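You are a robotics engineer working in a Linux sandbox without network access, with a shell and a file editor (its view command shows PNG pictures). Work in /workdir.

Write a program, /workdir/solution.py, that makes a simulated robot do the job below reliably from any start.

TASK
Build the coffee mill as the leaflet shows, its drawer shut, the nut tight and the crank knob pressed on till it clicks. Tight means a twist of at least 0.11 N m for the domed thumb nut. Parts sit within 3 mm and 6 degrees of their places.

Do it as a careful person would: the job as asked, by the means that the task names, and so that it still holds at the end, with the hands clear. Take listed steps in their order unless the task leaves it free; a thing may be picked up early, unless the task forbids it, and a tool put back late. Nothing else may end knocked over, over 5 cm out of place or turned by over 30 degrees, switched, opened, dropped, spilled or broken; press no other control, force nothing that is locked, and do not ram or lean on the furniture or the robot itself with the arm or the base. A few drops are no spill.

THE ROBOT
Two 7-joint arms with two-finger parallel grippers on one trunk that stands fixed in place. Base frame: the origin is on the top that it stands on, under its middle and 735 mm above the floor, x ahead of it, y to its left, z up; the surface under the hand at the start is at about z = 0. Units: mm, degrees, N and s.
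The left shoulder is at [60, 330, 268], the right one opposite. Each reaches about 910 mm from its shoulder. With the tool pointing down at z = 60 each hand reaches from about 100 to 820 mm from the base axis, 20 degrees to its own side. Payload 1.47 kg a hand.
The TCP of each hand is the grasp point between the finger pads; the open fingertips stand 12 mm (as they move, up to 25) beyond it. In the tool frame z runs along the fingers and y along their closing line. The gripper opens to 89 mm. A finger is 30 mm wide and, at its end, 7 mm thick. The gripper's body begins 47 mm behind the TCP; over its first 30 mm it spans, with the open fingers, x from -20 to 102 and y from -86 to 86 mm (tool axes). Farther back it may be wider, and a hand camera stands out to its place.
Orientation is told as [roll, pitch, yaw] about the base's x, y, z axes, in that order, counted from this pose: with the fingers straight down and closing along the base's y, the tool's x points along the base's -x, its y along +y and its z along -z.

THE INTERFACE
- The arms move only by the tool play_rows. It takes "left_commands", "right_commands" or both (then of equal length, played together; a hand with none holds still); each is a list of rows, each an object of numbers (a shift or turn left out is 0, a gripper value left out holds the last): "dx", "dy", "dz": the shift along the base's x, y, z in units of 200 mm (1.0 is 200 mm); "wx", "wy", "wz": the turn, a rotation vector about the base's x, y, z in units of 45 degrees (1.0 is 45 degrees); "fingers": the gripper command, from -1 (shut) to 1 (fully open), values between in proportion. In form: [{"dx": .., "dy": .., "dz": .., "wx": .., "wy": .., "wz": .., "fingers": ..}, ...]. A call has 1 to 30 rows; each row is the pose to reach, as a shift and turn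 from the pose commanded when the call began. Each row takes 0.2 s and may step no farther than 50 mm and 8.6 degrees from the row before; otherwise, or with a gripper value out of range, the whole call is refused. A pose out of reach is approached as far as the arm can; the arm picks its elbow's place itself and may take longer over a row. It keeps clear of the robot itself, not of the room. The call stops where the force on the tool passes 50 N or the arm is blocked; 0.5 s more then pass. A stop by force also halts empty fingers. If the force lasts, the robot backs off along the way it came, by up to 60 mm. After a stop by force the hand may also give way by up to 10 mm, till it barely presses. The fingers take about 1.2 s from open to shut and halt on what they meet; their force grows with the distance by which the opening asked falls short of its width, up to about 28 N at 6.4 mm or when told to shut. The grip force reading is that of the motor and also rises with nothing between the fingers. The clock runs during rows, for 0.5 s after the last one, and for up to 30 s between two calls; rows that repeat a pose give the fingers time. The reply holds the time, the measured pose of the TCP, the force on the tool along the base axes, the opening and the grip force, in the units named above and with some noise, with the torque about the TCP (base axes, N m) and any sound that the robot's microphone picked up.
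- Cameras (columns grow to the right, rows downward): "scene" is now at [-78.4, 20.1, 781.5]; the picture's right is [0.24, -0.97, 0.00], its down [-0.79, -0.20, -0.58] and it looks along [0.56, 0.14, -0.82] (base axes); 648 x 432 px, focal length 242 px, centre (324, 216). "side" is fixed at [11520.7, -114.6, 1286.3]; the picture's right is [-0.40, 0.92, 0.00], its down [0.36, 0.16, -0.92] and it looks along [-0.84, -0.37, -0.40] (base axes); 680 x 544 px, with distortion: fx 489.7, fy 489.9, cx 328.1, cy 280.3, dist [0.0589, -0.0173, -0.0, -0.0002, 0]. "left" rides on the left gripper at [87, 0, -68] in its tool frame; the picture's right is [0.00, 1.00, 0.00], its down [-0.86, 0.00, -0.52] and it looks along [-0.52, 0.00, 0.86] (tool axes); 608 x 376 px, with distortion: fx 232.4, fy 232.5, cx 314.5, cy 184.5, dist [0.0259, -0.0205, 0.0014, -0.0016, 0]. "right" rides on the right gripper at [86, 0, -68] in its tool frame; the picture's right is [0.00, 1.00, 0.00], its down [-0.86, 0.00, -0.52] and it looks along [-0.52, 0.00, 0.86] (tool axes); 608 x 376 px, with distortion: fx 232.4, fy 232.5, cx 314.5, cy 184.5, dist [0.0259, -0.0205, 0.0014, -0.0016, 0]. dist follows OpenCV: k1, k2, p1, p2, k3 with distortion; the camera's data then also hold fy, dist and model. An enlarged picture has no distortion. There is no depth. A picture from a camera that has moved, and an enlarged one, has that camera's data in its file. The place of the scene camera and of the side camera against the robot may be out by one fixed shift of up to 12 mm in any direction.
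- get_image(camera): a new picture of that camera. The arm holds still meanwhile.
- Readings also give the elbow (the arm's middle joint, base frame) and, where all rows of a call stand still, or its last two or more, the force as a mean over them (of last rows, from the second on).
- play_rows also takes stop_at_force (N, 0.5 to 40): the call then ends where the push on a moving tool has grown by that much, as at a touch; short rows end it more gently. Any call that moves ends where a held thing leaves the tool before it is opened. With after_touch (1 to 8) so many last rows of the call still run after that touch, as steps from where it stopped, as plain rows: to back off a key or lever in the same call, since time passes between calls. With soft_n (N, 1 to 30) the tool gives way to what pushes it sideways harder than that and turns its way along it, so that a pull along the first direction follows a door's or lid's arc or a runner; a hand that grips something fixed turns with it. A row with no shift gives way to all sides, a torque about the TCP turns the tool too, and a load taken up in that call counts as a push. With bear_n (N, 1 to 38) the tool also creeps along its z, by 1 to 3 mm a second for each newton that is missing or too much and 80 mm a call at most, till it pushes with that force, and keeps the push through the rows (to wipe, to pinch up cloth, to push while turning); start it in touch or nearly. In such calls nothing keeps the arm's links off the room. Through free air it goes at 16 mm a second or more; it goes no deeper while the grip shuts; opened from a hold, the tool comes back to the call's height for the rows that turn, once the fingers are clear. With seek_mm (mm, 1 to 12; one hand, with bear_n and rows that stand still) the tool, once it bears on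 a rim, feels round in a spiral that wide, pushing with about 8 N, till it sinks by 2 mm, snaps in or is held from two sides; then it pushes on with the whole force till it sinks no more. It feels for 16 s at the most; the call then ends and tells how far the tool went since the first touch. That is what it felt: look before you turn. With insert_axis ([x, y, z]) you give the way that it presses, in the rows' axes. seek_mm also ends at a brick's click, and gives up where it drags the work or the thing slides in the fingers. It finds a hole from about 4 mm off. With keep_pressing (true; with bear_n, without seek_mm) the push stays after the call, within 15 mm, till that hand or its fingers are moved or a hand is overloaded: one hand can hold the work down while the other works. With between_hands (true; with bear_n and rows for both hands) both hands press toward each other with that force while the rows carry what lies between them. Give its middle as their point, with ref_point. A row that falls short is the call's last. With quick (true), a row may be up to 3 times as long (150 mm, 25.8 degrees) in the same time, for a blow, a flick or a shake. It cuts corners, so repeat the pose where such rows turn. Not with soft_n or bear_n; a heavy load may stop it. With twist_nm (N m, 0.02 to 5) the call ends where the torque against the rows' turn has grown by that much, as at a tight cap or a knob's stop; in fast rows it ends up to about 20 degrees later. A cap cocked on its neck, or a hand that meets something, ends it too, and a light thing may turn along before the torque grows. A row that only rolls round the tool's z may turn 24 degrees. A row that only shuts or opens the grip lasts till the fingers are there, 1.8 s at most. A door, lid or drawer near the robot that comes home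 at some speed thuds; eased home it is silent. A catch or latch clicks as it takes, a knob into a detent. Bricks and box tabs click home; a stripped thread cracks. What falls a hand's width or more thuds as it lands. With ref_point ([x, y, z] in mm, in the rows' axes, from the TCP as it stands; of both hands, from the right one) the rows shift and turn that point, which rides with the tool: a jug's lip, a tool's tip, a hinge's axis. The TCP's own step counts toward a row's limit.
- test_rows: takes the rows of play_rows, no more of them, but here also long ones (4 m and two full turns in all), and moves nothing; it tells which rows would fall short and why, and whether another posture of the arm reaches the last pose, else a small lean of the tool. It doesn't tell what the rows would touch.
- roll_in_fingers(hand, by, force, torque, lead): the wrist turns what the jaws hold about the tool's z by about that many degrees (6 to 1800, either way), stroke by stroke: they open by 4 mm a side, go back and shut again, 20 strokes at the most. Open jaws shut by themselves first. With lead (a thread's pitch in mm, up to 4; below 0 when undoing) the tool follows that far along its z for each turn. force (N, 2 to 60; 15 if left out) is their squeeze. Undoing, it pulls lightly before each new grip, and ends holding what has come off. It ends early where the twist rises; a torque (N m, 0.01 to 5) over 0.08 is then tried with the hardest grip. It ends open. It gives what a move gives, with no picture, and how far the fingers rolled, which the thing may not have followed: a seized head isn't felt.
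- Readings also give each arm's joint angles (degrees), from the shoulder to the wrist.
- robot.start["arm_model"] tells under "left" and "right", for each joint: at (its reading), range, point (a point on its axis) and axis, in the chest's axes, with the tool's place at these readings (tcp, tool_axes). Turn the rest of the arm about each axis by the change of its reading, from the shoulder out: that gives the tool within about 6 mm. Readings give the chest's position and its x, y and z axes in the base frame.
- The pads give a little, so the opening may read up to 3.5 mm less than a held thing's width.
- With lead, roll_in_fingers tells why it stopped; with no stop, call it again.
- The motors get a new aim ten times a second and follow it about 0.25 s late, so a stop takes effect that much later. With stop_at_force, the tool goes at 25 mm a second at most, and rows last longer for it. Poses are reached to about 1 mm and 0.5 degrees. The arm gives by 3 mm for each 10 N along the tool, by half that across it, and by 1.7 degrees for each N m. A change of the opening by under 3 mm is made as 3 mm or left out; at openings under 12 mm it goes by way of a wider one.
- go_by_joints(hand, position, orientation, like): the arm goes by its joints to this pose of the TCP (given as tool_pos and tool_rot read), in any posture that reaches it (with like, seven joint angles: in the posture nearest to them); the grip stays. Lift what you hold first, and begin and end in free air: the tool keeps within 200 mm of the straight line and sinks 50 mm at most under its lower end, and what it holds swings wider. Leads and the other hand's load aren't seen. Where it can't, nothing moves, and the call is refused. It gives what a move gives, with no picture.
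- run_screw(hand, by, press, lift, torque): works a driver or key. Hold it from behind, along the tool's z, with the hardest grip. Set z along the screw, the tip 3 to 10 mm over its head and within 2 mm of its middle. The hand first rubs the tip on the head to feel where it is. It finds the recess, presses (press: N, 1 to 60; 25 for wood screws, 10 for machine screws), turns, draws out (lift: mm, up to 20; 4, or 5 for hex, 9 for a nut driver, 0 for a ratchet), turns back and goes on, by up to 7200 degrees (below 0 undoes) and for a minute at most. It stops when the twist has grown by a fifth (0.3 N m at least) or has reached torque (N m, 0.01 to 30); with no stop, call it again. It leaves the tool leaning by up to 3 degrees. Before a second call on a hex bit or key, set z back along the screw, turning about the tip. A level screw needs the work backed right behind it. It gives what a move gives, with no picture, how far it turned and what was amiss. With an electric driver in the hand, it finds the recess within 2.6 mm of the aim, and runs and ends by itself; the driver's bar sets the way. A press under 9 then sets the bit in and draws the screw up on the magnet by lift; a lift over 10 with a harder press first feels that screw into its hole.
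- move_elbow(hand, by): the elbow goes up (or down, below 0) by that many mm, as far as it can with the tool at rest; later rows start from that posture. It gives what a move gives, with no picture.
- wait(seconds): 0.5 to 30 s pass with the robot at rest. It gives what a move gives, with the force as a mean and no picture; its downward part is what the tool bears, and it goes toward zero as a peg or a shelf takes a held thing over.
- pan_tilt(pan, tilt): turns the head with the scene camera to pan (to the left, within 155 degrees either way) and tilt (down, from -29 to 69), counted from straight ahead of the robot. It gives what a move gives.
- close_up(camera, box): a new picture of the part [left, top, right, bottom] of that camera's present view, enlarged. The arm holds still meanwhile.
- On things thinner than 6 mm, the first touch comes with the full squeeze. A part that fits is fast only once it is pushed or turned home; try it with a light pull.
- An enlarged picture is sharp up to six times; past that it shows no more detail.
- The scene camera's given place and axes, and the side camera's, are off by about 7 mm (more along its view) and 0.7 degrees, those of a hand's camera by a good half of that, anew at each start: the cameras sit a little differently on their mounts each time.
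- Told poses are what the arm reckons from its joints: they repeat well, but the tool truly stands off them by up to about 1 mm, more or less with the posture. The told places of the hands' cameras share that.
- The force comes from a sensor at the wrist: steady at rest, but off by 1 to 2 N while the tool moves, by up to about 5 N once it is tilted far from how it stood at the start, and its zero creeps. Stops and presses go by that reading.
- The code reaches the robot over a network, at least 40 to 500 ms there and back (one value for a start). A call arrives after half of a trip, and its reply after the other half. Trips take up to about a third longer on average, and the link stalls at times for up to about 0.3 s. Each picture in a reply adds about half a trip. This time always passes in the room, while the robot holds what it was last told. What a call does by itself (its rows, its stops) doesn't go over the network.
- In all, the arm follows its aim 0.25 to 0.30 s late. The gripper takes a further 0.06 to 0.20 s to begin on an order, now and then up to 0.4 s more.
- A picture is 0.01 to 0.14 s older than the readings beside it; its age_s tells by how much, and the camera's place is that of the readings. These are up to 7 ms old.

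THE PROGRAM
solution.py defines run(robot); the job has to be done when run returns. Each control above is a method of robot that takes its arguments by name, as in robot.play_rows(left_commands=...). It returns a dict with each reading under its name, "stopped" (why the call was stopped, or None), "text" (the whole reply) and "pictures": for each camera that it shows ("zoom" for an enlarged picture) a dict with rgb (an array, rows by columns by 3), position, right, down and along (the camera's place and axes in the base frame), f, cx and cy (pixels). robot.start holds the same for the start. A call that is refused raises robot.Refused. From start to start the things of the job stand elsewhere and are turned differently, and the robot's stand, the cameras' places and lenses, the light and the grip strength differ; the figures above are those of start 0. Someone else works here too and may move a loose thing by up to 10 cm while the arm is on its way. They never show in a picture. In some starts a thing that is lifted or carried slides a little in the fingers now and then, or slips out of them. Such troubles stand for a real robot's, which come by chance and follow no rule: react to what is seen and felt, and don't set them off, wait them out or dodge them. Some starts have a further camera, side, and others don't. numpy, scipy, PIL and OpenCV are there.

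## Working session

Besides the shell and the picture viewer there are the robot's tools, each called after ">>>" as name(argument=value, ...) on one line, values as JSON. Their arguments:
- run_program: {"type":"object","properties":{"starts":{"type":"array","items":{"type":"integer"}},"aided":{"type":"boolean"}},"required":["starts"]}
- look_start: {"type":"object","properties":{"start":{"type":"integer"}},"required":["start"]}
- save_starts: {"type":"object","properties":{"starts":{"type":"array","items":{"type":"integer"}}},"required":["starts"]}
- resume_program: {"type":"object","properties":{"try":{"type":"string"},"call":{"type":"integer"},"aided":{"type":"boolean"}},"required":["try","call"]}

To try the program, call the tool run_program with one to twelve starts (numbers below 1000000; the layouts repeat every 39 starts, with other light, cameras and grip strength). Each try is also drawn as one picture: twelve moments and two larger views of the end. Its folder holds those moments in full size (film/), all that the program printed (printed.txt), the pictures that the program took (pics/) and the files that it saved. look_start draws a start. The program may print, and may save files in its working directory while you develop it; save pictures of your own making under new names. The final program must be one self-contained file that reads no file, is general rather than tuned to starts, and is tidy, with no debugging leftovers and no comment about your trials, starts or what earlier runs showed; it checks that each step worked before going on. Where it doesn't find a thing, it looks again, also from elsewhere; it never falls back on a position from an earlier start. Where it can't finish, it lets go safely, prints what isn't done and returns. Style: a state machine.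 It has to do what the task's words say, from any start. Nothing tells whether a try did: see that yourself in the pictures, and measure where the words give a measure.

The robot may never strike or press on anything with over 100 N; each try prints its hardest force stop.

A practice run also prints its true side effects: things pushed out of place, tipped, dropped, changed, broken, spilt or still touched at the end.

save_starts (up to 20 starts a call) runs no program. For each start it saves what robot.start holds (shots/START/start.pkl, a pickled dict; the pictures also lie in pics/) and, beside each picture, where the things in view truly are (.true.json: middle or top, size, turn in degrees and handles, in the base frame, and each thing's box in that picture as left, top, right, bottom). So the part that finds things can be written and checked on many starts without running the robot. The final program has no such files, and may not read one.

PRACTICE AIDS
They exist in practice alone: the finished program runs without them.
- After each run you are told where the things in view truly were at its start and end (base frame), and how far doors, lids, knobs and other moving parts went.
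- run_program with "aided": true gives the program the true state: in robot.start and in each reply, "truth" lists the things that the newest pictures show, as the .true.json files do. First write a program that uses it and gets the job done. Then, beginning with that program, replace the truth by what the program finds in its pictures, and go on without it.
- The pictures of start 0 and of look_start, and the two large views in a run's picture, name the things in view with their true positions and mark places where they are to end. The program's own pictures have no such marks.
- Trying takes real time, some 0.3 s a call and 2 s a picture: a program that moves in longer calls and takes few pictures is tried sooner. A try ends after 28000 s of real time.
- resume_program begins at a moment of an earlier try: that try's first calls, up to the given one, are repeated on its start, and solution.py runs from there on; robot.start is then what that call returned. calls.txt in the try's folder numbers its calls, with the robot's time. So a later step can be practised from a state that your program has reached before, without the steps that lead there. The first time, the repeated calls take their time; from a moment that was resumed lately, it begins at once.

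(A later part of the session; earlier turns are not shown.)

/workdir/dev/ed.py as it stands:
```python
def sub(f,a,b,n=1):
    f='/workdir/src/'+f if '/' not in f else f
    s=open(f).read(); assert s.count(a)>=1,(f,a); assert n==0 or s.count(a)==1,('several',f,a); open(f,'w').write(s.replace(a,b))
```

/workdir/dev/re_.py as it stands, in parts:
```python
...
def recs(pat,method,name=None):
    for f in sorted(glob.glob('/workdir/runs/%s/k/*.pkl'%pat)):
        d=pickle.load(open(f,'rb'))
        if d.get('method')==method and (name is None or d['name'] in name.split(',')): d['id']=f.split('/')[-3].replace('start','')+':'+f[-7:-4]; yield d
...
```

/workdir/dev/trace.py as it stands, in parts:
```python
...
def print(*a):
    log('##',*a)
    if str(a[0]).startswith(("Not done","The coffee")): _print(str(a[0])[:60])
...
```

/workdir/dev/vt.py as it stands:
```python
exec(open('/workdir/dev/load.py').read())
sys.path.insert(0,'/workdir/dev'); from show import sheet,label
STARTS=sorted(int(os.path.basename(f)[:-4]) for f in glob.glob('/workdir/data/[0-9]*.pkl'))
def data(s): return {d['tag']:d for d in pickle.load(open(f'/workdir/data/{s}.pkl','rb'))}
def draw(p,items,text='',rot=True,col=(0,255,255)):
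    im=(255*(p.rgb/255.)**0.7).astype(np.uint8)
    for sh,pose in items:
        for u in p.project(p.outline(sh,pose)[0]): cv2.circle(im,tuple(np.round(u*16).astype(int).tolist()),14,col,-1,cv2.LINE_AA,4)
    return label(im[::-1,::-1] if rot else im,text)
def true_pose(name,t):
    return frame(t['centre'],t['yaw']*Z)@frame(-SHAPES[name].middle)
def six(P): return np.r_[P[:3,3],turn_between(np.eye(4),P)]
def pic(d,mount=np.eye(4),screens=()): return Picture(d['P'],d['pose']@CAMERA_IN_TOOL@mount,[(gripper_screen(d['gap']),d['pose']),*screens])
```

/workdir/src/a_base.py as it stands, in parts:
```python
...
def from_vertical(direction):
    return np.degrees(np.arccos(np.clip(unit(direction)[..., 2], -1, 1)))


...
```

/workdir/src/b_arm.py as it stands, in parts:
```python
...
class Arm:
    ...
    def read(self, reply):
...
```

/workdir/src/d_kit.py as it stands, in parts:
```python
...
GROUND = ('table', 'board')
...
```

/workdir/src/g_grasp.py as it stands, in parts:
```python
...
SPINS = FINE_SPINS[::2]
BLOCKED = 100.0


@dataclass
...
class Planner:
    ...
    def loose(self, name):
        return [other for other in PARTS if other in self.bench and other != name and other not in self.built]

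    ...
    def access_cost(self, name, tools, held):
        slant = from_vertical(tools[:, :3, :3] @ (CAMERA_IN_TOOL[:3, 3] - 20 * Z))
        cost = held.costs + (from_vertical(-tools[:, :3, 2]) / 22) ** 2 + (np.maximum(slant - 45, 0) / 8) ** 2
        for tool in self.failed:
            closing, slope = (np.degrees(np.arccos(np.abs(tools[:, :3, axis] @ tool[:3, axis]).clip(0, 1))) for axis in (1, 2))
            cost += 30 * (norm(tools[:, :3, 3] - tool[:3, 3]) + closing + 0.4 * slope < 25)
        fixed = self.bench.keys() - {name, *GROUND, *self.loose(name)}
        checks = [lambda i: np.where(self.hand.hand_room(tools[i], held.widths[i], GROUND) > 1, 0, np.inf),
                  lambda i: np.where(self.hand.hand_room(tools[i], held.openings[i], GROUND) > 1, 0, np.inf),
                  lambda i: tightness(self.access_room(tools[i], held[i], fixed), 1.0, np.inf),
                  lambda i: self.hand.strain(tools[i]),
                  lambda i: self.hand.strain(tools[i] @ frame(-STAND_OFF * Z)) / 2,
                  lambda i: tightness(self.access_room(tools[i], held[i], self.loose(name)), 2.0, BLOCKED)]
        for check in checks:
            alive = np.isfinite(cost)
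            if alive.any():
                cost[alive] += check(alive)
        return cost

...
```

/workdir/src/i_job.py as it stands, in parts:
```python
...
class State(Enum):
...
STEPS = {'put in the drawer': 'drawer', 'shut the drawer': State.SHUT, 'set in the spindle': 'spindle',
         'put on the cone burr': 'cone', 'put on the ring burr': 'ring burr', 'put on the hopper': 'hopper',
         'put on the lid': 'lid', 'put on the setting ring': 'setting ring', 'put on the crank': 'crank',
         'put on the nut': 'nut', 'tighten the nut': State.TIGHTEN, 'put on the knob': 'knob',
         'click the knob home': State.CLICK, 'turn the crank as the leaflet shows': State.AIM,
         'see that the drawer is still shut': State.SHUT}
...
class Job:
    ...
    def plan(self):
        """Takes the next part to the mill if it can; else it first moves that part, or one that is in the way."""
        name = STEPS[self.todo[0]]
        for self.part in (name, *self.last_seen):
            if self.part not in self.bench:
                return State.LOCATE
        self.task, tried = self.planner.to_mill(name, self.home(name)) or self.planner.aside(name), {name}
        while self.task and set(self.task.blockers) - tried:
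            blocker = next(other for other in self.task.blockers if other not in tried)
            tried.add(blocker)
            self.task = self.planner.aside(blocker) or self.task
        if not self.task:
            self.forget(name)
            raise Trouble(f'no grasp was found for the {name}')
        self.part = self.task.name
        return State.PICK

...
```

```bash
cd /workdir && cat src/d_kit.py src/e_plan.py
```

```text
# ---------------------------------------------------------------- the kit

BOARD_HALF = np.array([384.0, 274.0])
BOARD_HEIGHT = 9.0
CASE_HEIGHT = 98.0
CRANK_ARM = 78.1
SPINDLE_TIP = np.array([0, 0, 109.0])
PIN_TIP = np.array([CRANK_ARM, 0, 25])
DOME_CENTRE, DOME_RADIUS = np.array([0, 0, 9.6]), 11.4
DRAWER_KNOB = np.array([0, -25.6, 25])

ON_BOARD = {'board': np.eye(4), 'rim': np.eye(4), 'easel': frame((0, 75, 0)), 'stand': frame((-160, 0, 0)), 'rests': frame((266.5, -140, 0)),
            'case': frame((0, -45, 0)), 'spindle': frame((-160, 0, 18))}
CASE_TOP = Shape(Block((-60, 60), (-58, 58), (90.4, 98)), Turned([(20.6, 98), (20.62, 98), (20.62, 98.02), (20.6, 98.02)]))
FIXTURES = {
    'table': Shape(Block((0, 1300), (-800, 800), (-50, 0)), spacing=2000),
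    'board': Shape(Block((-390, 390), (-280, 280), (-50, 0)), spacing=2000),
    'rim': Shape(*(Block(xs, ys, (-BOARD_HEIGHT, 0.4), side) for xs, ys in (((384, 390), (-280, 280)), ((-384, 384), (274, 280)))
                   for side in over(Z, 0, 180)), spacing=2000),
    'easel': Shape(Block((-212, 212), (0, 60), (0, 300), spun(-27 * X)), Block((-212, 212), (60, 195), (0, 200)), spacing=50),
    'stand': Shape(*(Block((-20, 4.5), (4.5, 20), (0, 18), side) for side in over(Z, 0, 90, 180, 270))),
    'rests': Shape(*(Block((x - 4, x + 4), (-20, 20), (0, 8)) for x in (-39, 39))),
    'case': Shape(*CASE_TOP.solids, Block((-61.5, 61.5), (-53, 59.5), (0, 10)), Block((-54, 54), (-52, 52), (56, 90.4)),
                  Block((-54, -30.25), (-52, 52), (10, 56)), Block((30.25, 54), (-52, 52), (10, 56)),
                  Block((-30.25, 30.25), (44, 52), (10, 56))),
    'finished mill': Shape(Turned([(0, 0), (50, 0), (50, 160), (20, 205), (0, 205)], sides=8), spacing=2000),
    'other hand': Shape(Block((-70, 115), (-70, 70), (-310, -35)), Block((-16, 16), (-35, 35), (-35, 25)), spacing=2000),
}
GROUND = ('table', 'board')


@dataclass
class Hold:
    """Where the pads may meet a part: y of the pose is their closing line, z their usual way in. The fingertips go
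    `depth` beyond that point, or fall short of that by one of `shortfalls`. The hand may tilt about the closing line
    within `tilts`, and meet the point at one of the `offsets` from the pads' middle. A hold that is not firm only serves
    to move the part about."""
    at: tuple
    width: float
    depth: float
    yaw: float = 0.0
    roll: float = 0.0
    cost: float = 0.0
    tilts: tuple = (0, 180)
    offsets: tuple = (0, -6, 6, -11, 11)
    shortfalls: tuple = (0, 3)
    is_firm: bool = True

    @property
    def pose(self):
        return placed(pointing_down(self.yaw, 0, self.roll), self.at)


@dataclass
class Seat:
    """A part's place in the case's frame. The other figures are distances from there, back along the way in: where it
    arrives, where it first meets its guide, between which it may be let go, and within which it is past all that could
    catch it. A `centred` part sets the loose spindle upright on its way. `sag` is a point of the part and the turn about
    it by which it may tip once let go."""
    pose: np.ndarray
    guide: str
    arrive: float
    entry: float
    let_go: tuple = (0.0, 0.0)
    past: float = 5.0
    lift_cost: float = 0.25
    centred: bool = False
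    is_level: bool = False
    sag: tuple = None

    @property
    def back(self):
        return -Y if self.is_level else Z

    @property
    def sags(self):
        return [np.eye(4)] + [turned_about(np.eye(4), self.sag[0], share * self.sag[1]) for share in (0.5, 1) if self.sag]


@dataclass
class Part:
    """`attitudes` are the turns, from upright, in which it can lie, the usual one first. `play`, `droop` and `wobble` tell
    how far it is usually off in the fingers: in mm along the pads, and in degrees about their closing line and toward a pad.
    `clarity` is the agreement with a picture that it has at the least when its pose is right."""
    shape: Shape
    tone: str
    seat: Seat
    holds: list
    attitudes: list
    is_round: bool = True
    is_mirror: bool = False
    play: float = 2.0
    droop: float = 0.15
    wobble: float = 0.02
    clarity: float = 0.7

    @property
    def leanings(self):
        """The turns in which it may lean on something."""
        return over(Y, 25, 50, 70, 115, 140) if self.is_round else over(X, 30, 60, -30, -60) + over(Y, 30, 60, -30, -60)


PARTS = {
    'drawer': Part(
        Shape(Block((-29.4, -25.9), (0, 94), (0, 43)), Block((25.9, 29.4), (0, 94), (0, 43)),
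              Block((-25.9, 25.9), (0, 3.5), (0, 43)), Block((-25.9, 25.9), (90.5, 94), (0, 43)),
              Block((-25.9, 25.9), (3.5, 90.5), (0, 3.5)), Block((-35.8, 35.8), (-6, 0), (0, 49.5)),
              Turned([(0, 6), (4.2, 6), (4.2, 14), (8.8, 18), (8.8, 25.6), (0, 25.6)], frame((0, 0, 25), 90 * X), 16)),
        'warm', Seat(frame((0, -52, 11.8)), 'case', 115, 94, (48, 69), lift_cost=0.5, is_level=True, sag=((0, 80, 0), 6 * X)),
        [Hold((0, y, 31), 59, 8, yaw, cost=cost) for yaw in (90, 270) for y, cost in ((27, 0), (45, 6))]
        + [Hold((x, -3, 47), 6, 3, yaw, cost=40, tilts=(30, 60), offsets=(0,), is_firm=False) for x in (-33.5, 33.5) for yaw in (0, 180)],
        over(Y, 0, 90, -90, 180), is_round=False, play=0.05, droop=0.05, clarity=0.5),
    'spindle': Part(
        Shape(Turned([(0, -16), (4, -16), (4, 0), (11, 0), (11, 3), (5, 3), (5, 91), (0, 91)], sides=24),
              Block((-3.2, 3.2), (-3.2, 3.2), (91, 99)), Turned([(0, 99), (3, 99), (3, 108), (2, 109), (0, 109)], sides=16)),
        'steel', Seat(frame((0, 0, 78)), 'case', 58, 16),
        [Hold((0, 0, 78), 10, 9), Hold((0, 0, 55), 10, 5, cost=2)], over(Y, 94.4, 0), droop=1, clarity=0.6),
    'cone': Part(
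        Shape(Turned([(5.5, 0), (13.5, 0), (9, 25), (5.5, 25)])),
        'dark', Seat(frame((0, 0, 81)), 'spindle', 124, 106, (6, 34), centred=True),
        [Hold((0, 0, 17), 22, 4, tilts=(0, 20)), Hold((0, 0, 11), 25.5, 7, cost=8, tilts=(30, 50), offsets=(-11, 11), shortfalls=(0,)),
         Hold((0, 0, 8), 26, 7, cost=8, tilts=(60, 60), offsets=(-14, 14)),
         Hold((0, 0, 8), 26, 5, cost=8, tilts=(70, 180))], over(Y, 0, 100.2, 180), wobble=1),
    'ring burr': Part(
        Shape(Turned([(15.5, 0), (20, 0), (20, 29.4), (19.4, 30), (14.2, 30)])),
        'dark', Seat(frame((0, 0, 78)), 'case', 127, 20, (0, 14)),
        [Hold((0, 0, 24), 40, 4), Hold((0, 0, 15), 40, 5, cost=2)], over(Y, 0, 90, 180)),
    'hopper': Part(
        Shape(Turned([(20.8, 0), (25, 0), (25, 11), (34.4, 18.3), (44.5, 33.5), (45.8, 44), (42.7, 44), (41.3, 34.5),
                      (32, 20.5), (20.8, 12)], sides=48)),
        'warm', Seat(frame((0, 0, 98)), 'case', 110, 10),
        [Hold((0, 43, 39), 5.5, 4, yaw, roll) for yaw, roll in ((0, -6), (180, 6))]
        + [Hold((0, 0, 5), 50, 4, cost=10, tilts=(110, 180), is_firm=False)], over(Y, 0, 59.8, 180), droop=3, wobble=4),
    'lid': Part(
        Shape(Turned([(5.6, 0), (41, 0), (41, 5.5), (46.4, 5.5), (46.4, 8.6), (13.1, 14.7), (13.1, 24), (5.6, 24)], sides=48)),
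        'warm', Seat(frame((0, 0, 136.5)), 'spindle', 70, 50.5, past=3, centred=True),
        [Hold((0, 0, 20.5), 26.2, 4)], over(Y, 0, 180, 160)),
    'setting ring': Part(
        Shape(Turned([(5.6, 0), (17, 0), (17, 7.3), (16.1, 8.2), (5.6, 8.2)])),
        'warm', Seat(frame((0, 0, 160.5)), 'spindle', 46, 26.5), [Hold((0, 0, 5.5), 34, 3.2)], over(Y, 0, 90)),
    'crank': Part(
        Shape(Block((-11, -3.7), (-11, 11), (0, 8)), Block((3.7, 11), (-11, 11), (0, 8)),
              Block((-3.7, 3.7), (-11, -3.7), (0, 8)), Block((-3.7, 3.7), (3.7, 11), (0, 8)), Block((11, 70), (-5.7, 5.7), (0, 8)),
              Turned([(0, 0), (10, 0), (10, 8), (3.5, 8), (3.5, 25), (0, 25)], frame((CRANK_ARM, 0, 0)), 24)),
        'warm', Seat(frame((0, 0, 169)), 'spindle', 38, 18, sag=((9, 0, 0), 10 * Y)),
        [Hold((x, 0, 5.5), width, 3.2, yaw, cost=cost) for yaw in (0, 180) for x, width, cost in ((0, 22, 0), (34, 11.4, 8))]
        + [Hold((CRANK_ARM, 0, 17), 7, 5, yaw, cost=20, is_firm=False) for yaw in range(0, 360, 30)],
        over(X, 0, 30, -30, 90, -90), is_round=False, droop=3, clarity=0.8),
    'nut': Part(
        Shape(Turned([(0, 10), (4, 10), (4, 0), (11.2, 0), (11.2, 12), (9.5, 16), (5.3, 19), (0, 20)])),
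        'steel', Seat(frame((0, 0, 183)), 'spindle', 22, 4, past=2.5), [Hold((0, 0, 9), 22.4, 5)], over(Y, 0, 88, 180), is_mirror=True, clarity=0.6),
    'knob': Part(
        Shape(Turned([(3.6, 0), (8.65, 0), (8.65, 5.6), (13.1, 19.5), (13.6, 26.2), (10.1, 35), (0.01, 35), (0.01, 18), (3.6, 18)])),
        'red', Seat(frame((CRANK_ARM, 0, 178.5)), 'crank', 32, 15.5, past=8), [Hold((0, 0, 23), 27, 8)], over(Y, 77.4, 0, 180), droop=2, wobble=3),
}
SHAPES = {**FIXTURES, **{name: part.shape for name, part in PARTS.items()}}


# ---------------------------------------------------------------- free ways

AMPLE_ROOM = 45.0
STAND_OFF = 65.0


def tightness(room, least, penalty):
    return np.where(room > least, np.maximum(10 - room, 0) ** 2 / 8, penalty)


class Bench(dict):
    """The poses of the things that are known to stand on the table, by name."""

    def room(self, centres, radii, names=None):
        """The distance from each set of balls to the nearest of the named things, or of all."""
        radii = np.broadcast_to(radii, centres.shape[:-1])
        room = np.full(radii.shape, AMPLE_ROOM)
        for name in self.keys() if names is None else self.keys() & set(names):
            shape, local = SHAPES[name], carry(inverse(self[name]), centres)
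            near = box_distance(local - shape.middle, shape.half) - radii < room
            room[near] = np.minimum(room[near], shape.distance(local[near]) - radii[near])
        return room.min(-1)

    def sight(self, eyes, point, names=None):
        """How far the lines from the eyes to the point pass from the things."""
        return self.room(eyes[:, None] + np.linspace(0, 0.88, 30)[:, None] * (point - eyes)[:, None], 0.0, names)


def cheapest_way(cost, start, end):
    """The cells of the cheapest way across a grid, after the first; none if it is barred."""
    cell = np.arange(cost.size).reshape(cost.shape)
    pairs = ((cell[:-1], cell[1:], 1.0), (cell[:, :-1], cell[:, 1:], 0.8),
             (cell[:-1, :-1], cell[1:, 1:], 1.3), (cell[:-1, 1:], cell[1:, :-1], 1.3))
    first, second = (np.concatenate([pair[i].ravel() for pair in pairs]) for i in (0, 1))
    lengths = np.concatenate([np.full(pair[0].size, pair[2]) for pair in pairs])
    graph = sparse.csr_matrix((lengths * (cost.flat[first] + cost.flat[second]), (first, second)), (cost.size,) * 2)
    total, before = sparse.csgraph.dijkstra(graph, False, cell[end], return_predecessors=True)
    way = [cell[start]]
    while np.isfinite(total[way[-1]]) and way[-1] != cell[end]:
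        way.append(before[way[-1]])
    return way[1:]


class Hand(Arm):
    """An arm that finds its way among the things."""

    def __init__(self, robot, side, bench):
        super().__init__(robot, side)
        self.bench = bench

    def hand_room(self, poses, gaps, names=None):
        return self.bench.room(*hand_balls(poses, gaps), names)

    def arm_room(self, joints, reached):
        _, points, axes = self.chain.forward(joints)
        elbow, wrist, flange = points[:, 3], points[:, 4], points[:, 6]
        forearm = axes[:, 4] * ((elbow - wrist) * axes[:, 4]).sum(1, keepdims=True)
        centres = [wrist + share * forearm for share in np.linspace(0, 1, 8)] + [elbow, flange, flange + 60 * axes[:, 6]]
        room = self.bench.room(np.stack(centres, 1), 58.0)
        return np.where(reached & (self.chain.slack(joints) > 4), room, -np.inf)

    def strain(self, poses):
        """What it costs the arm to reach each pose; infinite where it cannot."""
        joints, reached = self.chain.upright(poses)
        room, slack = self.arm_room(joints, reached), self.chain.slack(joints)
        cost = np.maximum(25 - slack, 0) ** 2 / 20 + np.maximum(30 - room, 0) / 3 + np.abs(joints[:, 6]) / 60
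        return np.where(room > 5, cost, np.inf)

    def toll(self, joints, reached=True):
        """What passing through each posture costs. A load is kept low and over the board, where a fall does least harm."""
        poses = self.chain.forward(joints)[0]
        room = np.minimum(self.hand_room(poses, self.gap), self.arm_room(joints, reached))
        wanted, risk = 40, 0
        if self.load:
            room = np.minimum(room, self.bench.room(carry(poses @ self.load_pose, SHAPES[self.load].skin), 3.0))
            beyond = box_distance(carry(inverse(self.bench['board']), poses[:, :3, 3])[:, :2], BOARD_HALF - 60)
            wanted, risk = 22, poses[:, 2, 3] / 40 * (1 + np.maximum(beyond, 0) / 20)
        return np.where(room > 0, 1 + risk + np.maximum(wanted - room, 0) ** 2 / 4, np.inf)

    def route(self, origin, target):
        """The postures along a free way to the target, found among all heights over the direct swing."""
        (first, last), _ = self.chain.upright(np.array([origin, target]))
        fine = self.chain.forward(np.linspace(first, last, 21))[0]
        count = 20 * max(norm(np.diff(fine[:, :2, 3], axis=0)).max() / 28, norm(turn_between(fine[:-1], fine[1:])).max() / 7.5)
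        swing = np.linspace(first, last, int(count) + 2)
        ends = origin[2, 3], target[2, 3]
        levels = np.union1d(np.arange(min(ends), max(*ends, 440) + 1, 20), ends)
        poses = np.repeat(self.chain.forward(swing)[0], len(levels), 0)
        poses[:, 2, 3] = np.tile(levels, len(swing))
        joints, reached = self.chain.solve(poses, np.repeat(swing, len(levels), 0))
        toll = self.toll(joints, reached).reshape(len(swing), -1)
        start, end = (0, np.searchsorted(levels, ends[0])), (-1, np.searchsorted(levels, ends[1]))
        toll[start] = toll[end] = 1
        return joints[cheapest_way(toll, start, end)]

    def follow(self, way, target):
        """Goes along the way in as few joint moves as are no worse than it."""
        tolls = self.toll(way)
        while len(way):
            for count in range(len(way), 0, -1):
                short = self.toll(np.linspace(self.joints, way[count - 1], 2 * count + 1)[2:])
                if count == 1 or short.max() <= 1.3 * tolls[:count].max() + 2 and short.mean() <= 1.15 * tolls[:count].mean() + 1:
                    break
            poses = list(self.chain.forward(way[:count])[0])
            if count == len(way):
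                poses[-1] = target
            if self.distance_to(poses[-1]) < 60:
                self.move(poses[-1], step=25)
            else:
                try:
                    self.swing(poses[-1], way[count - 1])
                except Refused:
                    self.move(*poses)
            way, tolls = way[count:], tolls[count:]

    def travel(self, *choices):
        """Goes to the first of the poses to which there is a free way; if it is hemmed in, it first steps aside."""
        steps = [-self.goal[:3, 2]] + [spin[:3, 0] + 0.2 * Z for spin in over(Z, *range(0, 360, 45))]
        lanes = [np.array(line(self.goal, shifted(self.goal, 80 * step), 10)) for step in steps]
        tolls = np.array([self.toll(*self.chain.upright(lane)).sum() for lane in lanes])
        for lane in [[]] + [list(lanes[i]) for i in np.argsort(tolls)[:3] if np.isfinite(tolls[i])]:
            for target in choices:
                way = self.route([self.goal, *lane][-1], target)
                if len(way):
                    self.play(lane)
                    return self.follow(way, target)
        raise Trouble('no free way was found')

    def face(self, point, distance, direction):
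        """Goes to where the camera sees the point from that far, looking along the direction as nearly as it can."""
        poses = np.array([pointing_down(yaw, tilt) for yaw in range(0, 360, 15) for tilt in range(-50, 91, 10)])
        in_tool = CAMERA_IN_TOOL[:3, 3] + distance * np.array([-np.sin(0.3), 0, np.cos(0.3)])
        poses[:, :3, 3] = point - poses[:, :3, :3] @ in_tool
        eyes = (poses @ CAMERA_IN_TOOL)[:, :3, 3]
        cost = 60 * norm(unit(point - eyes) - unit(np.array(direction, float))) + 3 * self.strain(poses)
        cost += 3 * np.maximum(12 - self.bench.sight(eyes, point, ['easel']), 0)
        cost[self.hand_room(poses, self.gap) < 25] = np.inf
        self.travel(*(poses[i] for i in np.argsort(cost)[:8] if np.isfinite(cost[i])))

    def choose(self, poses, gaps, names=None, costs=0.0):
        """The pose that is easiest to reach and keeps the hand clear of the named things, also at the stand-off."""
        costs = costs + self.strain(poses) + self.strain(poses @ frame(-STAND_OFF * Z)) / 2
        for back in (0, STAND_OFF / 2, STAND_OFF):
            costs += tightness(self.hand_room(poses @ frame(-back * Z), gaps, names), 1.0, np.inf)
        if not np.isfinite(costs).any():
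            raise Trouble('there is no room for the hand')
        return poses[costs.argmin()]

    def lifted(self, pose):
        """The lowest tool pose straight above this one where the load is clear of things, or as clear as the hand allows."""
        poses = np.array([shifted(pose, height * Z) for height in range(20, 160, 10)])
        room = self.bench.room(carry(poses @ self.load_pose, SHAPES[self.load].skin), 0.0)
        is_free = np.cumprod((self.hand_room(poses, self.gap) > 1) & (room > -3))
        return poses[np.argmax(np.where(is_free, np.minimum(room, 8), -np.inf))]

    def park(self):
        """Goes up and out to its own side, where it hides nothing."""
        outward = np.sign(self.chain.shoulder[1])
        pose = placed(pointing_down(180 + 20 * outward), self.chain.shoulder + (300, 110 * outward, 150))
        if 'case' in self.bench:
            self.travel(pose)
        else:
            self.move(placed(self.goal, np.r_[self.goal[:2, 3], max(self.goal[2, 3], 400)]))
            self.swing(pose, self.chain.upright(pose[None])[0][0])
```

```bash
cd /workdir && cat src/h_look.py; cat dev/re_.py dev/ck.py dev/s.sh dev/build.sh
```

```text
# ---------------------------------------------------------------- the hand camera

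VIEW_HEIGHT, VIEW_SIZE = 420.0, 460.0
FLOORS = (BOARD_HEIGHT, 0.0, BOARD_HEIGHT + CASE_HEIGHT)
SEARCH_ORDER = ('hopper', 'lid', 'drawer', 'crank', 'setting ring', 'knob', 'ring burr', 'cone', 'nut')
LANDMARKS = {'case': np.array([(29 * x, 28 * y, CASE_HEIGHT + 1) for x, y in grid(range(-2, 3), range(-2, 3)) if 2 in (abs(x), abs(y))]),
             'spindle': grid((-4, 4), (-4, 4), (93, 100, 107)), 'crank': grid((-4, 4), (-4, 4), (10, 17, 24)) + CRANK_ARM * X}


def middle_of(name, pose):
    return carry(pose, SHAPES[name].middle)


def ways_to_lie(name, attitudes):
    part = PARTS[name]
    yaws = np.arange(0, 360, min(15, 330 / part.shape.radius))
    return [spun(yaw * Z) @ attitude for attitude in attitudes
            for yaw in (yaws[:1] if part.is_round and abs(attitude[2, 2]) > 0.999 else yaws)]


def nearby_turns(name, pose):
    """The pose, turned a little either way about the vertical, if that makes a difference."""
    part = PARTS[name]
    yaws = [0] if part.is_round and abs(pose[2, 2]) > 0.999 else np.arange(-4, 5) * min(5, 110 / part.shape.radius)
    return [turned_about(pose, middle_of(name, pose), yaw * Z) for yaw in yaws]


def floor_under(name, pose):
    lowest = carry(pose, SHAPES[name].corners)[:, 2].min()
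    return min(FLOORS, key=lambda floor: abs(floor - lowest))


def settled(name, pose):
    """The pose itself if the part lies in one of its attitudes; else the likest pose in which it does."""
    part = PARTS[name]
    turns, axes = np.array(ways_to_lie(name, part.attitudes)), slice(2 if part.is_round else 0, 3)
    turn = turns[norm((turns - pose)[:, :3, axes]).sum(1).argmin()]
    ups = [np.degrees(np.arccos(each[2, axes].clip(-1, 1))) for each in (turn, pose)]
    return pose if norm(ups[0] - ups[1]) < 1 else resting(part.shape, turn, middle_of(name, pose), floor_under(name, pose))


class Eye:
    """Finds and measures things with the camera on a hand."""

    def __init__(self, hand):
        self.hand, self.bench, self.mount = hand, hand.bench, CAMERA_IN_TOOL
        self.is_calibrated = False
        self.lens = hand.robot.start['pictures'][hand.side]

    def screens(self, but=()):
        hand = self.hand
        things = {**self.bench, **({hand.load: hand.pose @ hand.load_pose} if hand.load else {})}
        return [(gripper_screen(hand.gap), hand.pose)] + [
            (SHAPES[name], pose) for name, pose in things.items() if name not in (*GROUND, *but)]

    def shoot(self, point, size, but=()):
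        """An enlarged picture, `size` high, round the point. All known things but the named ones may hide others."""
        self.hand.rest()
        pose, limits = self.hand.pose @ self.mount, np.array(self.lens['rgb'].shape[1::-1])
        local = carry(inverse(pose), point)
        half = np.clip(self.lens['f'] * size / 2 / max(local[2], 1) / limits[1], 1 / 12, 1 / 2) * limits
        centre = np.clip(self.lens['f'] * local[:2] / max(local[2], 1) + (self.lens['cx'], self.lens['cy']), half, limits - half)
        box = np.r_[np.floor(centre - half), np.ceil(centre + half)].clip(0, np.tile(limits, 2))
        reply = self.hand.robot.close_up(camera=self.hand.side, box=box.astype(int).tolist())
        return Picture(reply['pictures']['zoom'], pose, self.screens(but))

    def calibrate(self):
        """Finds how the camera sits on the hand, from the fingertips in its picture; tells whether that was clear."""
        self.hand.grip(42)
        picture = self.shoot(carry(self.hand.pose, (finger_reach(42) - 10) * Z), 60)
        picture.pose, picture.screens = CAMERA_IN_TOOL, []
        shifts = square(11, 1.2, 18) @ CAMERA_IN_TOOL[:3, :3].T
        pose, agreement = seek(picture, Shape(*fingertips(self.hand.gap)), [np.eye(4)], shifts, (5, 5, 5, 0.4, 0.4, 0.4), CAMERA_IN_TOOL)
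        if agreement > 0.6:
            self.mount, self.is_calibrated = inverse(pose) @ CAMERA_IN_TOOL, True
        return self.is_calibrated

    def sees_case(self):
        """Whether enough of the case's top is in view to measure it."""
        view = Picture(self.lens, self.hand.pose @ self.mount, self.screens(['case']))
        return view.shows(carry(self.bench['case'], LANDMARKS['case'])).mean() > 0.3

    def case(self, reach, turn):
        """The case's pose, sought this far and this many degrees from where it was, and its agreement."""
        pose = self.bench['case']
        picture = self.shoot(carry(pose, CASE_HEIGHT * Z), 150 + 2 * reach, ['case'])
        poses = [pose @ spun(yaw * Z) for yaw in np.arange(-turn, turn + 1, 2)]
        pose, agreement = seek(picture, CASE_TOP, poses, square(reach, 1.2), (3, 3, 1.5, 0.05, 0.05, 3))
        return resting(SHAPES['case'], spun(heading(pose[:3, 0]) * Z), middle_of('case', pose), BOARD_HEIGHT), agreement

    def spindle(self, pose, reach):
        """The pose of the standing spindle, which leans a little and may be turned any way, and its agreement."""
        top = pose @ frame(SPINDLE_TIP - 12 * Z)
        picture = self.shoot(top[:3, 3], 36 + 2 * reach, ['spindle'])
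        poses = [pose @ spun(yaw * Z) for yaw in range(0, 90, 15)]
        return seek(picture, SHAPES['spindle'], poses, square(reach, 0.5), (2, 2, 0.05, 1, 1, 10), top)

    def crank(self, pose, turn, may_sag):
        """The crank's pose on the spindle, sought this many degrees either way, and its agreement."""
        picture = self.shoot(carry(pose, (40, 0, 8)), 110 + turn, ['crank'])
        sags, tilt = (PARTS['crank'].seat.sags[::2], 1.5) if may_sag else ([np.eye(4)], 0.02)
        poses = [pose @ spun(yaw * Z) @ sag for yaw in np.arange(-turn, turn + 1, 1.5) for sag in sags]
        return seek(picture, SHAPES['crank'], poses, square(7, 1), (3, 3, 0.05, tilt, tilt, 3), pose)

    def load(self):
        """The pose of the held part in the tool frame, and its agreement. It may droop, or have slid down."""
        hand, part = self.hand, PARTS[self.hand.load]
        pose, pads = hand.pose @ hand.load_pose, carry(hand.pose, (finger_reach(hand.gap) - 5) * Z)
        picture = self.shoot(middle_of(hand.load, pose) - 6 * Z, 2 * part.shape.radius + 26, [hand.load])
        across, ray = hand.pose[:3, 1], unit(pads - picture.pose[:3, 3])
        about = placed(hand.pose @ spun(np.degrees(np.arcsin(ray @ hand.pose[:3, 0])) * Y), pads)
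        droops, found = (0, -4, 4, -9, 9, -15, 15), []
        for slides, turns, along, play, droop, doubt in (([0], [0], about[:3, 0], part.play, part.droop, 0),
                                                         ([0], droops, about[:3, 0], 2, 3, 0.12 - part.droop / 25),
                                                         (range(4, 40, 6), droops, Z, 2, 3, 0.12)):
            poses = [turned_about(shifted(pose, -slide * Z), pads, turn * across) for slide in slides for turn in turns]
            shifts = grid(play * np.linspace(-1.5, 1.5, 13), (-0.6, 0, 0.6)) @ [along, across]
            fitted, agreement = seek(picture, part.shape, poses, shifts, (play, 0.5, 0.02, part.wobble, droop, part.wobble), about)
            found.append((inverse(hand.pose) @ fitted, agreement - doubt))
        return max(found, key=lambda entry: entry[1])

    def seated(self, name, home):
        """The pose of a part on its way into this home, and its agreement."""
        seat, shape = PARTS[name].seat, SHAPES[name]
        picture = self.shoot(middle_of(name, home @ frame(55 * seat.is_level * seat.back)), 2 * shape.radius + 40, [name])
        shifts = (grid(np.arange(-2, 2.1), np.arange(-2, 2.1), [0])[:, [0, 2, 1] if seat.is_level else [0, 1, 2]][:, None]
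                  + np.arange(-1, seat.entry + 3)[:, None] * seat.back).reshape(-1, 3)
        poses = [home @ spun(yaw * Z) @ sag for yaw in (range(-12, 13, 2) if name == 'crank' else [0]) for sag in seat.sags]
        return seek(picture, shape, poses, shifts @ home[:3, :3].T, (1.5, 1.5, 1.5, 2, 2, 2))

    def loose(self, name, pose, reach):
        """The pose of a part that lies about there, and its agreement. It is taken to lie flat unless it clearly leans."""
        part, flat = PARTS[name], settled(name, pose)
        picture = self.shoot(middle_of(name, pose), 2 * (part.shape.radius + reach) + 6, [name])
        if part.is_mirror:
            return seek_mirror(picture, part.shape, flat, reach)
        found = [seek(picture, part.shape, nearby_turns(name, start), square(reach, 1), LYING)
                 for start in ([flat] if flat is pose else [flat, pose])]
        leaning = fit(part.shape, found[-1][0], picture, LEANING, reaches=(4, 3, 2, 1.5, 1, 0.6, 0.4))
        doubt = 0.1 if self.is_propped(name, leaning) else 0.25
        return max(found[0], (leaning, picture.agreement(part.shape, leaning) - doubt), key=lambda entry: entry[1])

    def is_propped(self, name, pose):
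        """Whether the part, in this pose, is above the ground and touches something that it can lean on."""
        points = carry(pose, np.vstack([SHAPES[name].corners, SHAPES[name].skin]))
        return self.bench.room(points, 0.0, GROUND) > -4 and self.bench.room(points, 0.0, self.bench.keys() - {name, *GROUND}) < 5

    def overview(self, point):
        self.hand.face(point, VIEW_HEIGHT, -Z)
        return self.shoot(point, VIEW_SIZE)

    def candidates(self, picture, name, attitudes, board_only=False):
        """Where the part may lie in this picture, the likeliest first."""
        part, board, found = PARTS[name], self.bench['board'], []
        spots = grid(np.arange(-600, 600, 3), np.arange(-500, 400, 3), [0])
        on_board = box_distance(spots[:, :2], BOARD_HALF) < 10
        areas = carry(board, spots[on_board]), carry(board, spots[~on_board]), carry(self.bench['case'], square(57, 3) + CASE_HEIGHT * Z)
        for places, floor in zip(areas, FLOORS[:1] if board_only else FLOORS):
            places = places[picture.contains(picture.project(places)), :2]
            if len(places):
                found += search(picture, part, ways_to_lie(name, attitudes), places, floor)
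        return sorted(found, key=lambda entry: -entry[0])

    def survey(self, pictures):
        """Enters the parts that the pictures show, the plain ones first. Gives the likeliest place of each."""
        places = {}
        for least, names in ((0.56, SEARCH_ORDER[:-1]), (0.47, SEARCH_ORDER)):
            for name in (name for name in names if name not in self.bench):
                score, pose = self.best_in(pictures, name)
                places[name] = middle_of(name, pose)
                if score > least:
                    self.bench[name] = pose
                    for picture in pictures:
                        picture.screens.append((SHAPES[name], pose))
        return places

    def best_in(self, pictures, name):
        """The score and the pose of the best match for a part that lies as usual."""
        part, scored = PARTS[name], [(0.0, self.bench['case'])]
        found = [(match, pose, picture) for picture in pictures for match, pose in self.candidates(picture, name, part.attitudes[:1], True)]
        for match, pose, picture in sorted(found, key=lambda entry: -entry[0])[:4]:
            pose = pose if part.is_mirror else fit(part.shape, pose, picture, LYING, reaches=(2, 1.5, 1))
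            scored.append((match * (picture.agreement(part.shape, pose) + 0.3 * part.is_mirror), pose))
        return max(scored, key=lambda entry: entry[0])

    def likeliest(self, name, candidates):
        """Measures the candidates; gives the one that explains most edges and lies free of other things, and its agreement."""
        shape, best, most = SHAPES[name], (None, 0.0), 0.0
        for pose, agreement in (self.loose(name, pose, 5) for match, pose in candidates if match > 0.4):
            _, runs = shape.outline(carry(inverse(pose) @ self.hand.pose, self.mount[:3, 3]))
            evidence = (agreement - 0.4) * norm(runs).sum()
            if evidence > most and self.bench.room(carry(pose, shape.skin), 0.0) > -7:
                best, most = (pose, agreement), evidence
        return best

    def find(self, name, point, may_lean):
        """Looks round the point for a part in any attitude, then from close by. Gives its pose and agreement."""
        part = PARTS[name]
        attitudes = part.attitudes + may_lean * part.leanings
        pose, agreement = self.likeliest(name, self.candidates(self.overview(point), name, attitudes[:1] if part.is_mirror else attitudes)[:4])
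        if agreement < 0.5:
            return None, 0.0
        middle, floor = middle_of(name, pose), floor_under(name, pose)
        self.hand.face(middle, 170 + part.shape.radius, unit((middle - self.hand.chain.shoulder) * (1, 1, 0)) - 2 * Z)
        picture, places = self.shoot(middle, 2 * part.shape.radius + 50), (middle + square(16, 2))[:, :2]
        return self.likeliest(name, [found for attitude in attitudes
                                     for found in search(picture, part, ways_to_lie(name, [attitude]), places, floor, 1, by_tone=False)])

    def share_in_view(self, tools, name):
        """How much of a guide the camera sees past the hand and its load, from each tool pose."""
        hand, marks = self.hand, carry(self.bench[name], LANDMARKS[name])
        view = Picture(self.lens, self.mount, [(gripper_screen(hand.gap), np.eye(4)), (SHAPES[hand.load], hand.load_pose)])
        return view.shows(carry(inverse(tools), marks).reshape(-1, 3)).reshape(len(tools), -1).mean(1)
exec(open('/workdir/dev/vt.py').read())
class _H: pass
def eye_of(d):
    h=_H(); h.pose,h.gap,h.load,h.load_pose,h.load_gap,h.side=d['tool'],d['gap'],d['load'],d['load_pose'],d['load_gap'],d['side']; h.bench=Bench(d['bench'])
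    e=Eye.__new__(Eye); e.hand,e.bench,e.mount=h,h.bench,d['mount']
    def shoot(point,size,but=()): e.pic=Picture(d,h.pose@e.mount,e.screens(but)); return e.pic
    e.shoot=shoot; return e
def recs(pat,method,name=None):
    for f in sorted(glob.glob('/workdir/runs/%s/k/*.pkl'%pat)):
        d=pickle.load(open(f,'rb'))
        if d.get('method')==method and (name is None or d['name'] in name.split(',')): d['id']=f.split('/')[-3].replace('start','')+':'+f[-7:-4]; yield d
def r1(v,n=1): return '['+' '.join(('%.'+str(n)+'f')%x for x in np.ravel(v))+']'
def err(d,world):
    T=d['truth'].get(d['name'])
    return '' if not T else '%s tilt %.1f/%s yaw %.1f/%s'%(r1(middle_of(d['name'],world)-T['centre']),from_vertical(world[:3,2]),T['tilt'],heading(world[:3,0]),T['yaw'])
exec(open('/workdir/dev/t15.py').read().split("if __name__")[0])
import glob
def job_at(path):
    path=glob.glob('/workdir/runs/'+path+'*')[0]; c=pickle.load(open(path,'rb')); R=Fake.__new__(Fake)
    R.start=pickle.load(open(os.path.dirname(os.path.dirname(path))+'/start.pkl','rb')); R.state={k:v for k,v in R.start.items() if k!='pictures'}; R.rows=0; R.state['stopped']=None
    R.ch={k:Chain(R.start['arm_model'][k],np.array(R.start['chest position'])) for k in('left','right')}
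    job=Job(R); job.bench.update(c['bench']); job.built.update(c['built']); job.last_seen=c['last_seen']; job.todo=c['todo']; job.part=c['part']
    job.task=c['task'] and Plan(**c['task']); H={h.side:h for h in job.hands}; job.hand,job.helper=sorted(job.hands,key=lambda h:h.side!=c['side'])
    for k,v in c['hands'].items(): vars(H[k]).update(v); R.put(k,H[k].goal); H[k].read(R.state)
    job.eye=Eye(job.hand); job.planner=Planner(job.hand,job.built); return job
#!/bin/bash
# short summary of runs: troubles only
for d in /workdir/runs/$1*; do echo "== $(basename $d)"; grep '^## \|Traceback\|Error\|^END' $d/log.txt | sed 's/^## //; s/Done: put on the /+/; s/Done: /+/' | cut -c1-${2:-70} | uniq -c | sed 's/^ *1 //; s/^ *//' | tr '\n' '|'; echo; done
#!/bin/bash
cd /workdir; cat src/*.py > solution.py
[ "$1" = clean ] || cat dev/trace.py >> solution.py
python3 -m py_compile solution.py && python3 -m pyflakes solution.py 2>/dev/null | head; wc -l solution.py
```

```bash
cd /workdir && cat > /tmp/e.py <<'EOF'
exec(open('/workdir/dev/ed.py').read())
sub('g_grasp.py', """        fixed = self.bench.keys() - {name, *GROUND, *self.loose(name)}
""", """        cost[from_vertical(-tools[:, :3, 2]) > STEEPEST] = np.inf
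        fixed = self.bench.keys() - {name, *GROUND, *self.loose(name)}
""")
sub('g_grasp.py', "BLOCKED = 100.0\n", "BLOCKED = 100.0\nSTEEPEST = 97.0\n")
sub('i_job.py', """        name = STEPS[self.todo[0]]
        for self.part in (name, *self.last_seen):
            if self.part not in self.bench:
                return State.LOCATE
""", """        self.part = name = STEPS[self.todo[0]]
        if name in self.built:
            return State.CHECK
        for self.part in (name, *self.last_seen):
            if self.part not in self.bench:
                return State.LOCATE
""")
EOF
python3 /tmp/e.py; sed -i 's/STEEPEST/MOST_TILT/' src/g_grasp.py; dev/build.sh
cat > /tmp/t.py <<'EOF'
exec(open('/workdir/dev/re_.py').read())
import time
n=0
for d in recs('04[02]*','loose'):
    if n==0: print([k for k in d.keys()])
    n+=1
print(n)
EOF
python3 /tmp/t.py; cat dev/vt.py | head -30; sed -n 1,200p dev/trace.py
```

```text
2106 solution.py
['rgb', 'f', 'cx', 'cy', 'tool', 'gap', 'mount', 'bench', 'load', 'load_pose', 'load_gap', 'truth', 'side', 'method', 'name', 'args', 'out', 'id']
1013
exec(open('/workdir/dev/load.py').read())
sys.path.insert(0,'/workdir/dev'); from show import sheet,label
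STARTS=sorted(int(os.path.basename(f)[:-4]) for f in glob.glob('/workdir/data/[0-9]*.pkl'))
def data(s): return {d['tag']:d for d in pickle.load(open(f'/workdir/data/{s}.pkl','rb'))}
def draw(p,items,text='',rot=True,col=(0,255,255)):
    im=(255*(p.rgb/255.)**0.7).astype(np.uint8)
    for sh,pose in items:
        for u in p.project(p.outline(sh,pose)[0]): cv2.circle(im,tuple(np.round(u*16).astype(int).tolist()),14,col,-1,cv2.LINE_AA,4)
    return label(im[::-1,::-1] if rot else im,text)
def true_pose(name,t):
    return frame(t['centre'],t['yaw']*Z)@frame(-SHAPES[name].middle)
def six(P): return np.r_[P[:3,3],turn_between(np.eye(4),P)]
def pic(d,mount=np.eye(4),screens=()): return Picture(d['P'],d['pose']@CAMERA_IN_TOOL@mount,[(gripper_screen(d['gap']),d['pose']),*screens])
# dev only: logging, overlays and checkpoints round the real program
import pickle,time,os,sys,traceback,glob
np.set_printoptions(suppress=True,precision=2,linewidth=250)
_T0=time.time(); _LOG=open('log.txt','w',1); _N=[0,0,0.0]; _TRUTH={}; _print=print
_TN={'grounds drawer':'drawer','mill spindle':'spindle','cone burr':'cone','ring burr':'ring burr','bean hopper':'hopper','copper hopper lid':'lid','setting ring':'setting ring','mill crank':'crank','domed thumb nut':'nut','wooden crank knob':'knob','coffee mill leaflet':'easel','inlaid mill case':'case','coffee mill board':'board'}
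def log(*a): _LOG.write(' '.join(map(str,a))+'\n')
def print(*a):
    log('##',*a)
    if str(a[0]).startswith(("Not done","The coffee")): _print(str(a[0])[:60])
def _r(v,n=1): return '['+' '.join(('%.'+str(n)+'f')%x for x in np.ravel(v))+']'
def _p(P): return _r(P[:3,3])+' y%.1f t%.1f'%(heading(P[:3,0]),from_vertical(P[:3,2]))
class _Spy:
    def __init__(s,robot,start): s.r,s.Refused,s.start=robot,robot.Refused,start
    def __getattr__(s,name):
        def f(**kw):
            try: r=getattr(s.r,name)(**kw)
            except s.Refused as e: log('   REFUSED',name,e); raise
            finally: _N[0]+=1
            if 'pictures' in r and name in('close_up','get_image'):
                _TRUTH.clear(); _TRUTH.update({_TN.get(t['name'],t['name']):t for t in r.get('truth') or []})
            if name in('play_rows','go_by_joints','roll_in_fingers') or name=='wait' and ('heard' in r['text'] or r['stopped']):
                h=kw.get('hand') or ('right' if 'right_commands' in kw else 'left'); _N[2]=r['time']
                extra=[l for l in r['text'].split('\n') if l and not l.startswith(('time','left_','right_','chest','head pan','stopped')) and 'joints allow' not in l and 'stops so far' not in l]
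                st=r['stopped']; st='' if not st else 'TOUCH' if 'as much as was asked' in st else st
                log('    %d %s %s%s%s t%.0f'%(_N[0],h[0],name[:4],len(kw.get(h+'_commands',[])) or '','f' if 'stop_at_force' in kw else '',r['time']),_r(r[h+'_tool_pos']),_r(r[h+'_tool_rot'],0),'F',_r(r[h+'_force']),'g',r[h+'_finger_gap'],st,*extra)
            return r
        return f
_last={}
def _draw(pic,items,tag):
    im=(255*(pic.rgb/255.)**0.7).astype(np.uint8)
    for sh,pose in items:
        for u in pic.project(pic.outline(sh,pose)[0]): cv2.circle(im,tuple(np.round(u*16).astype(int).tolist()),14,(0,255,255),-1,cv2.LINE_AA,4)
    im=np.ascontiguousarray(im[::-1,::-1,::-1])
    cv2.putText(im,tag,(4,18),0,.6,(0,0,0),3); cv2.putText(im,tag,(4,18),0,.6,(0,255,255),1)
    os.makedirs('v',exist_ok=True); cv2.imwrite('v/%03d.jpg'%_N[1],im)
_shoot=Eye.shoot
def _shoot2(self,*a,**k):
    p=_shoot(self,*a,**k); _N[1]+=1; _last['pic']=p; h=self.hand
    _last['ctx']=dict(rgb=p.rgb.astype(np.uint8),f=p.focal,cx=p.centre[0]+.5,cy=p.centre[1]+.5,tool=h.pose,gap=h.gap,mount=self.mount,bench=dict(self.bench),load=h.load,load_pose=h.load_pose,load_gap=h.load_gap,truth=dict(_TRUTH),side=h.side)
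    os.makedirs('k',exist_ok=True); pickle.dump(_last['ctx'],open('k/%03d.pkl'%_N[1],'wb')); return p
Eye.shoot=_shoot2
def _watch(method,name_of,shape_of=None):
    f=getattr(Eye,method)
    def g(self,*a,**k):
        t=time.process_time(); before=self.hand.load_pose; out=f(self,*a,**k); pose,agr=out[:2]; name=name_of(self,a)
        world=self.hand.pose@pose if method=='load' else pose; o=''
        if method=='load': d=pose@inverse(before); o='moved %s %s'%(_r(carry(d,(0,0,20))-(0,0,20)),_r(turn_between(np.eye(4),d)))
        if name in _TRUTH: T=_TRUTH[name]; o+=' | err %s true y%s t%s'%(_r(middle_of(name,world)-T['centre']),T['yaw'],T['tilt'])
        log('  P%d %s %s %.2f'%(_N[1],method,name,agr),_p(world),o,'%.1fs'%(time.process_time()-t))
        _draw(_last['pic'],[(shape_of or SHAPES[name],world)],'%d %s %s %.2f'%(_N[1],method,name,agr))
        pickle.dump(dict(_last['ctx'],method=method,name=name,args=a,out=out),open('k/%03d.pkl'%_N[1],'wb')); return out
    setattr(Eye,method,g)
_watch('case',lambda s,a:'case',CASE_TOP); _watch('spindle',lambda s,a:'spindle'); _watch('crank',lambda s,a:'crank')
_watch('load',lambda s,a:s.hand.load); _watch('seated',lambda s,a:a[0]); _watch('loose',lambda s,a:a[0])
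_cand=Eye.candidates
def _cand2(self,picture,name,*a):
    out=_cand(self,picture,name,*a)
    if len(a)==1: log('  P%d candidates'%_N[1],name,*['%.2f %s t%.0f'%(m,_r(middle_of(name,p),0),from_vertical(p[:3,2])) for m,p in out[:4]],'true',_TRUTH.get(name,{}).get('centre'),_TRUTH.get(name,{}).get('tilt')); _draw(picture,[(SHAPES[name],p) for m,p in out[:4]],'%d candidates %s'%(_N[1],name))
    return out
Eye.candidates=_cand2
def _state(st):
    f=getattr(Job,st.name.lower())
    def g(self,*a):
        os.makedirs('c',exist_ok=True)
        class P(pickle.Pickler):
            def persistent_id(s,o): return 'robot' if o is self.robot else None
        try:
            snap=dict(state=st.name,bench=dict(self.bench),built=self.built,last_seen=self.last_seen,todo=self.todo,part=self.part,task=self.task and vars(self.task),side=self.hand.side,mount=self.eye and self.eye.is_calibrated and self.eye.mount,hands={h.side:{k:v for k,v in vars(h).items() if k in('goal','load','load_pose','load_gap')} for h in self.hands},exits={h.side:p for h,p in self.exits.items()},pics=_N[1])
            pickle.dump(snap,open('c/%04d_%s.pkl'%(_N[0],st.name),'wb'))
        except Exception as e: log('no checkpoint',e)
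        log('%s %s call %d t%.0f real %.0f cpu %.0f'%(st.name,self.part,_N[0],_N[2],time.time()-_T0,time.process_time()))
        out=f(self,*a)
        if st is State.PLAN and out is State.PICK:
            t=self.task; G=self.bench[t.name]@t.grasp; Q=t.place@t.grasp
            log('  plan',t.name,'final' if t.is_final else 'aside','tilt %.0f>%.0f'%tuple(np.degrees(np.arctan2(-P[2,0],-P[2,2])) for P in(G,Q)),'lift',t.lift,'w',t.width,t.opening,t.blockers,'at',_r(G[:3,3],0),'to',_r(Q[:3,3],0))
        if st is State.SURVEY: log('  survey',*['%s %s'%(n,_r(middle_of(n,self.bench[n])[:2],0)) for n in PARTS if n in self.bench])
        return out
    setattr(Job,st.name.lower(),g)
for _s in State: _state(_s)
_follow=Hand.follow; _DROP=set(); _rng=np.random.default_rng(int(os.getcwd().split('start')[-1]))
def _follow2(self,way,target):
    if self.load in _DROP and len(way)>5:
        _DROP.discard(self.load); k=int(len(way)*_rng.uniform(.25,.7)); P=self.chain.forward(way[k:k+3])[0]
        _follow(self,way[:k+1],P[0]); name,self.load=self.load,None
        v=unit((P[-1]-P[0])[:3,3])*18; w=unit(turn_between(P[0],P[-1]))*4
        self.play([shifted(turned_about(P[0],P[0][:3,3],w*i),v*i) for i in (1,2)],self.gap+14); self.call('wait',seconds=1); self.load=name
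        raise Slipped('TEST DROP of the '+name)
    return _follow(self,way,target)
Hand.follow=_follow2
def run(robot):
    if os.path.exists('/workdir/dev/drop.txt'): _DROP.update(PARTS)
    start=dict(robot.start); s=int(os.getcwd().split('start')[-1]); state=State.FIND_BOARD; ck=None
    if 'arm_model' not in start or os.path.exists('/workdir/dev/resume.txt') and start['time']>0:
        ck=open('/workdir/dev/resume.txt').read().strip(); d=pickle.load(open(f'/workdir/shots/{s%39}/start.pkl','rb'))
        first=os.path.join(os.path.dirname(os.path.dirname(ck)),'start.pkl')
        d=pickle.load(open(first,'rb')); start={**d,**robot.wait(seconds=0.5),'pictures':d['pictures']}; _N[0]=int(os.path.basename(ck)[:4])+1
    pickle.dump(start,open('start.pkl','wb'))
    job=Job(_Spy(robot,start))
    if ck:
        c=pickle.load(open(ck,'rb')); state=State[c['state']]; job.bench.update(c['bench']); job.built.update(c['built']); job.last_seen=c['last_seen']; job.is_surveyed=True; job.todo=c['todo']; job.part=c['part']
        job.task=c['task'] and Plan(**c['task']); H={h.side:h for h in job.hands}; job.hand,job.helper=sorted(job.hands,key=lambda h:h.side!=c['side'])
        for k,v in c['hands'].items(): vars(H[k]).update(v)
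        job.exits={H[k]:v for k,v in c['exits'].items()}; job.eye=Eye(job.hand); job.planner=Planner(job.hand,job.built)
        if c['mount'] is not False and c['mount'] is not None: job.eye.mount=c['mount']; job.eye.is_calibrated=True
    if os.path.exists('/workdir/dev/until.txt'):
        n=int(open('/workdir/dev/until.txt').read()); del job.todo[max(0,n-len(STEPS)+len(job.todo)):]
    try: job.run(state)
    except Exception: log(traceback.format_exc()); _print(traceback.format_exc()[-600:])
    log('END t%.0f real %.0f cpu %.0f'%(_N[2],time.time()-_T0,time.process_time()))
```

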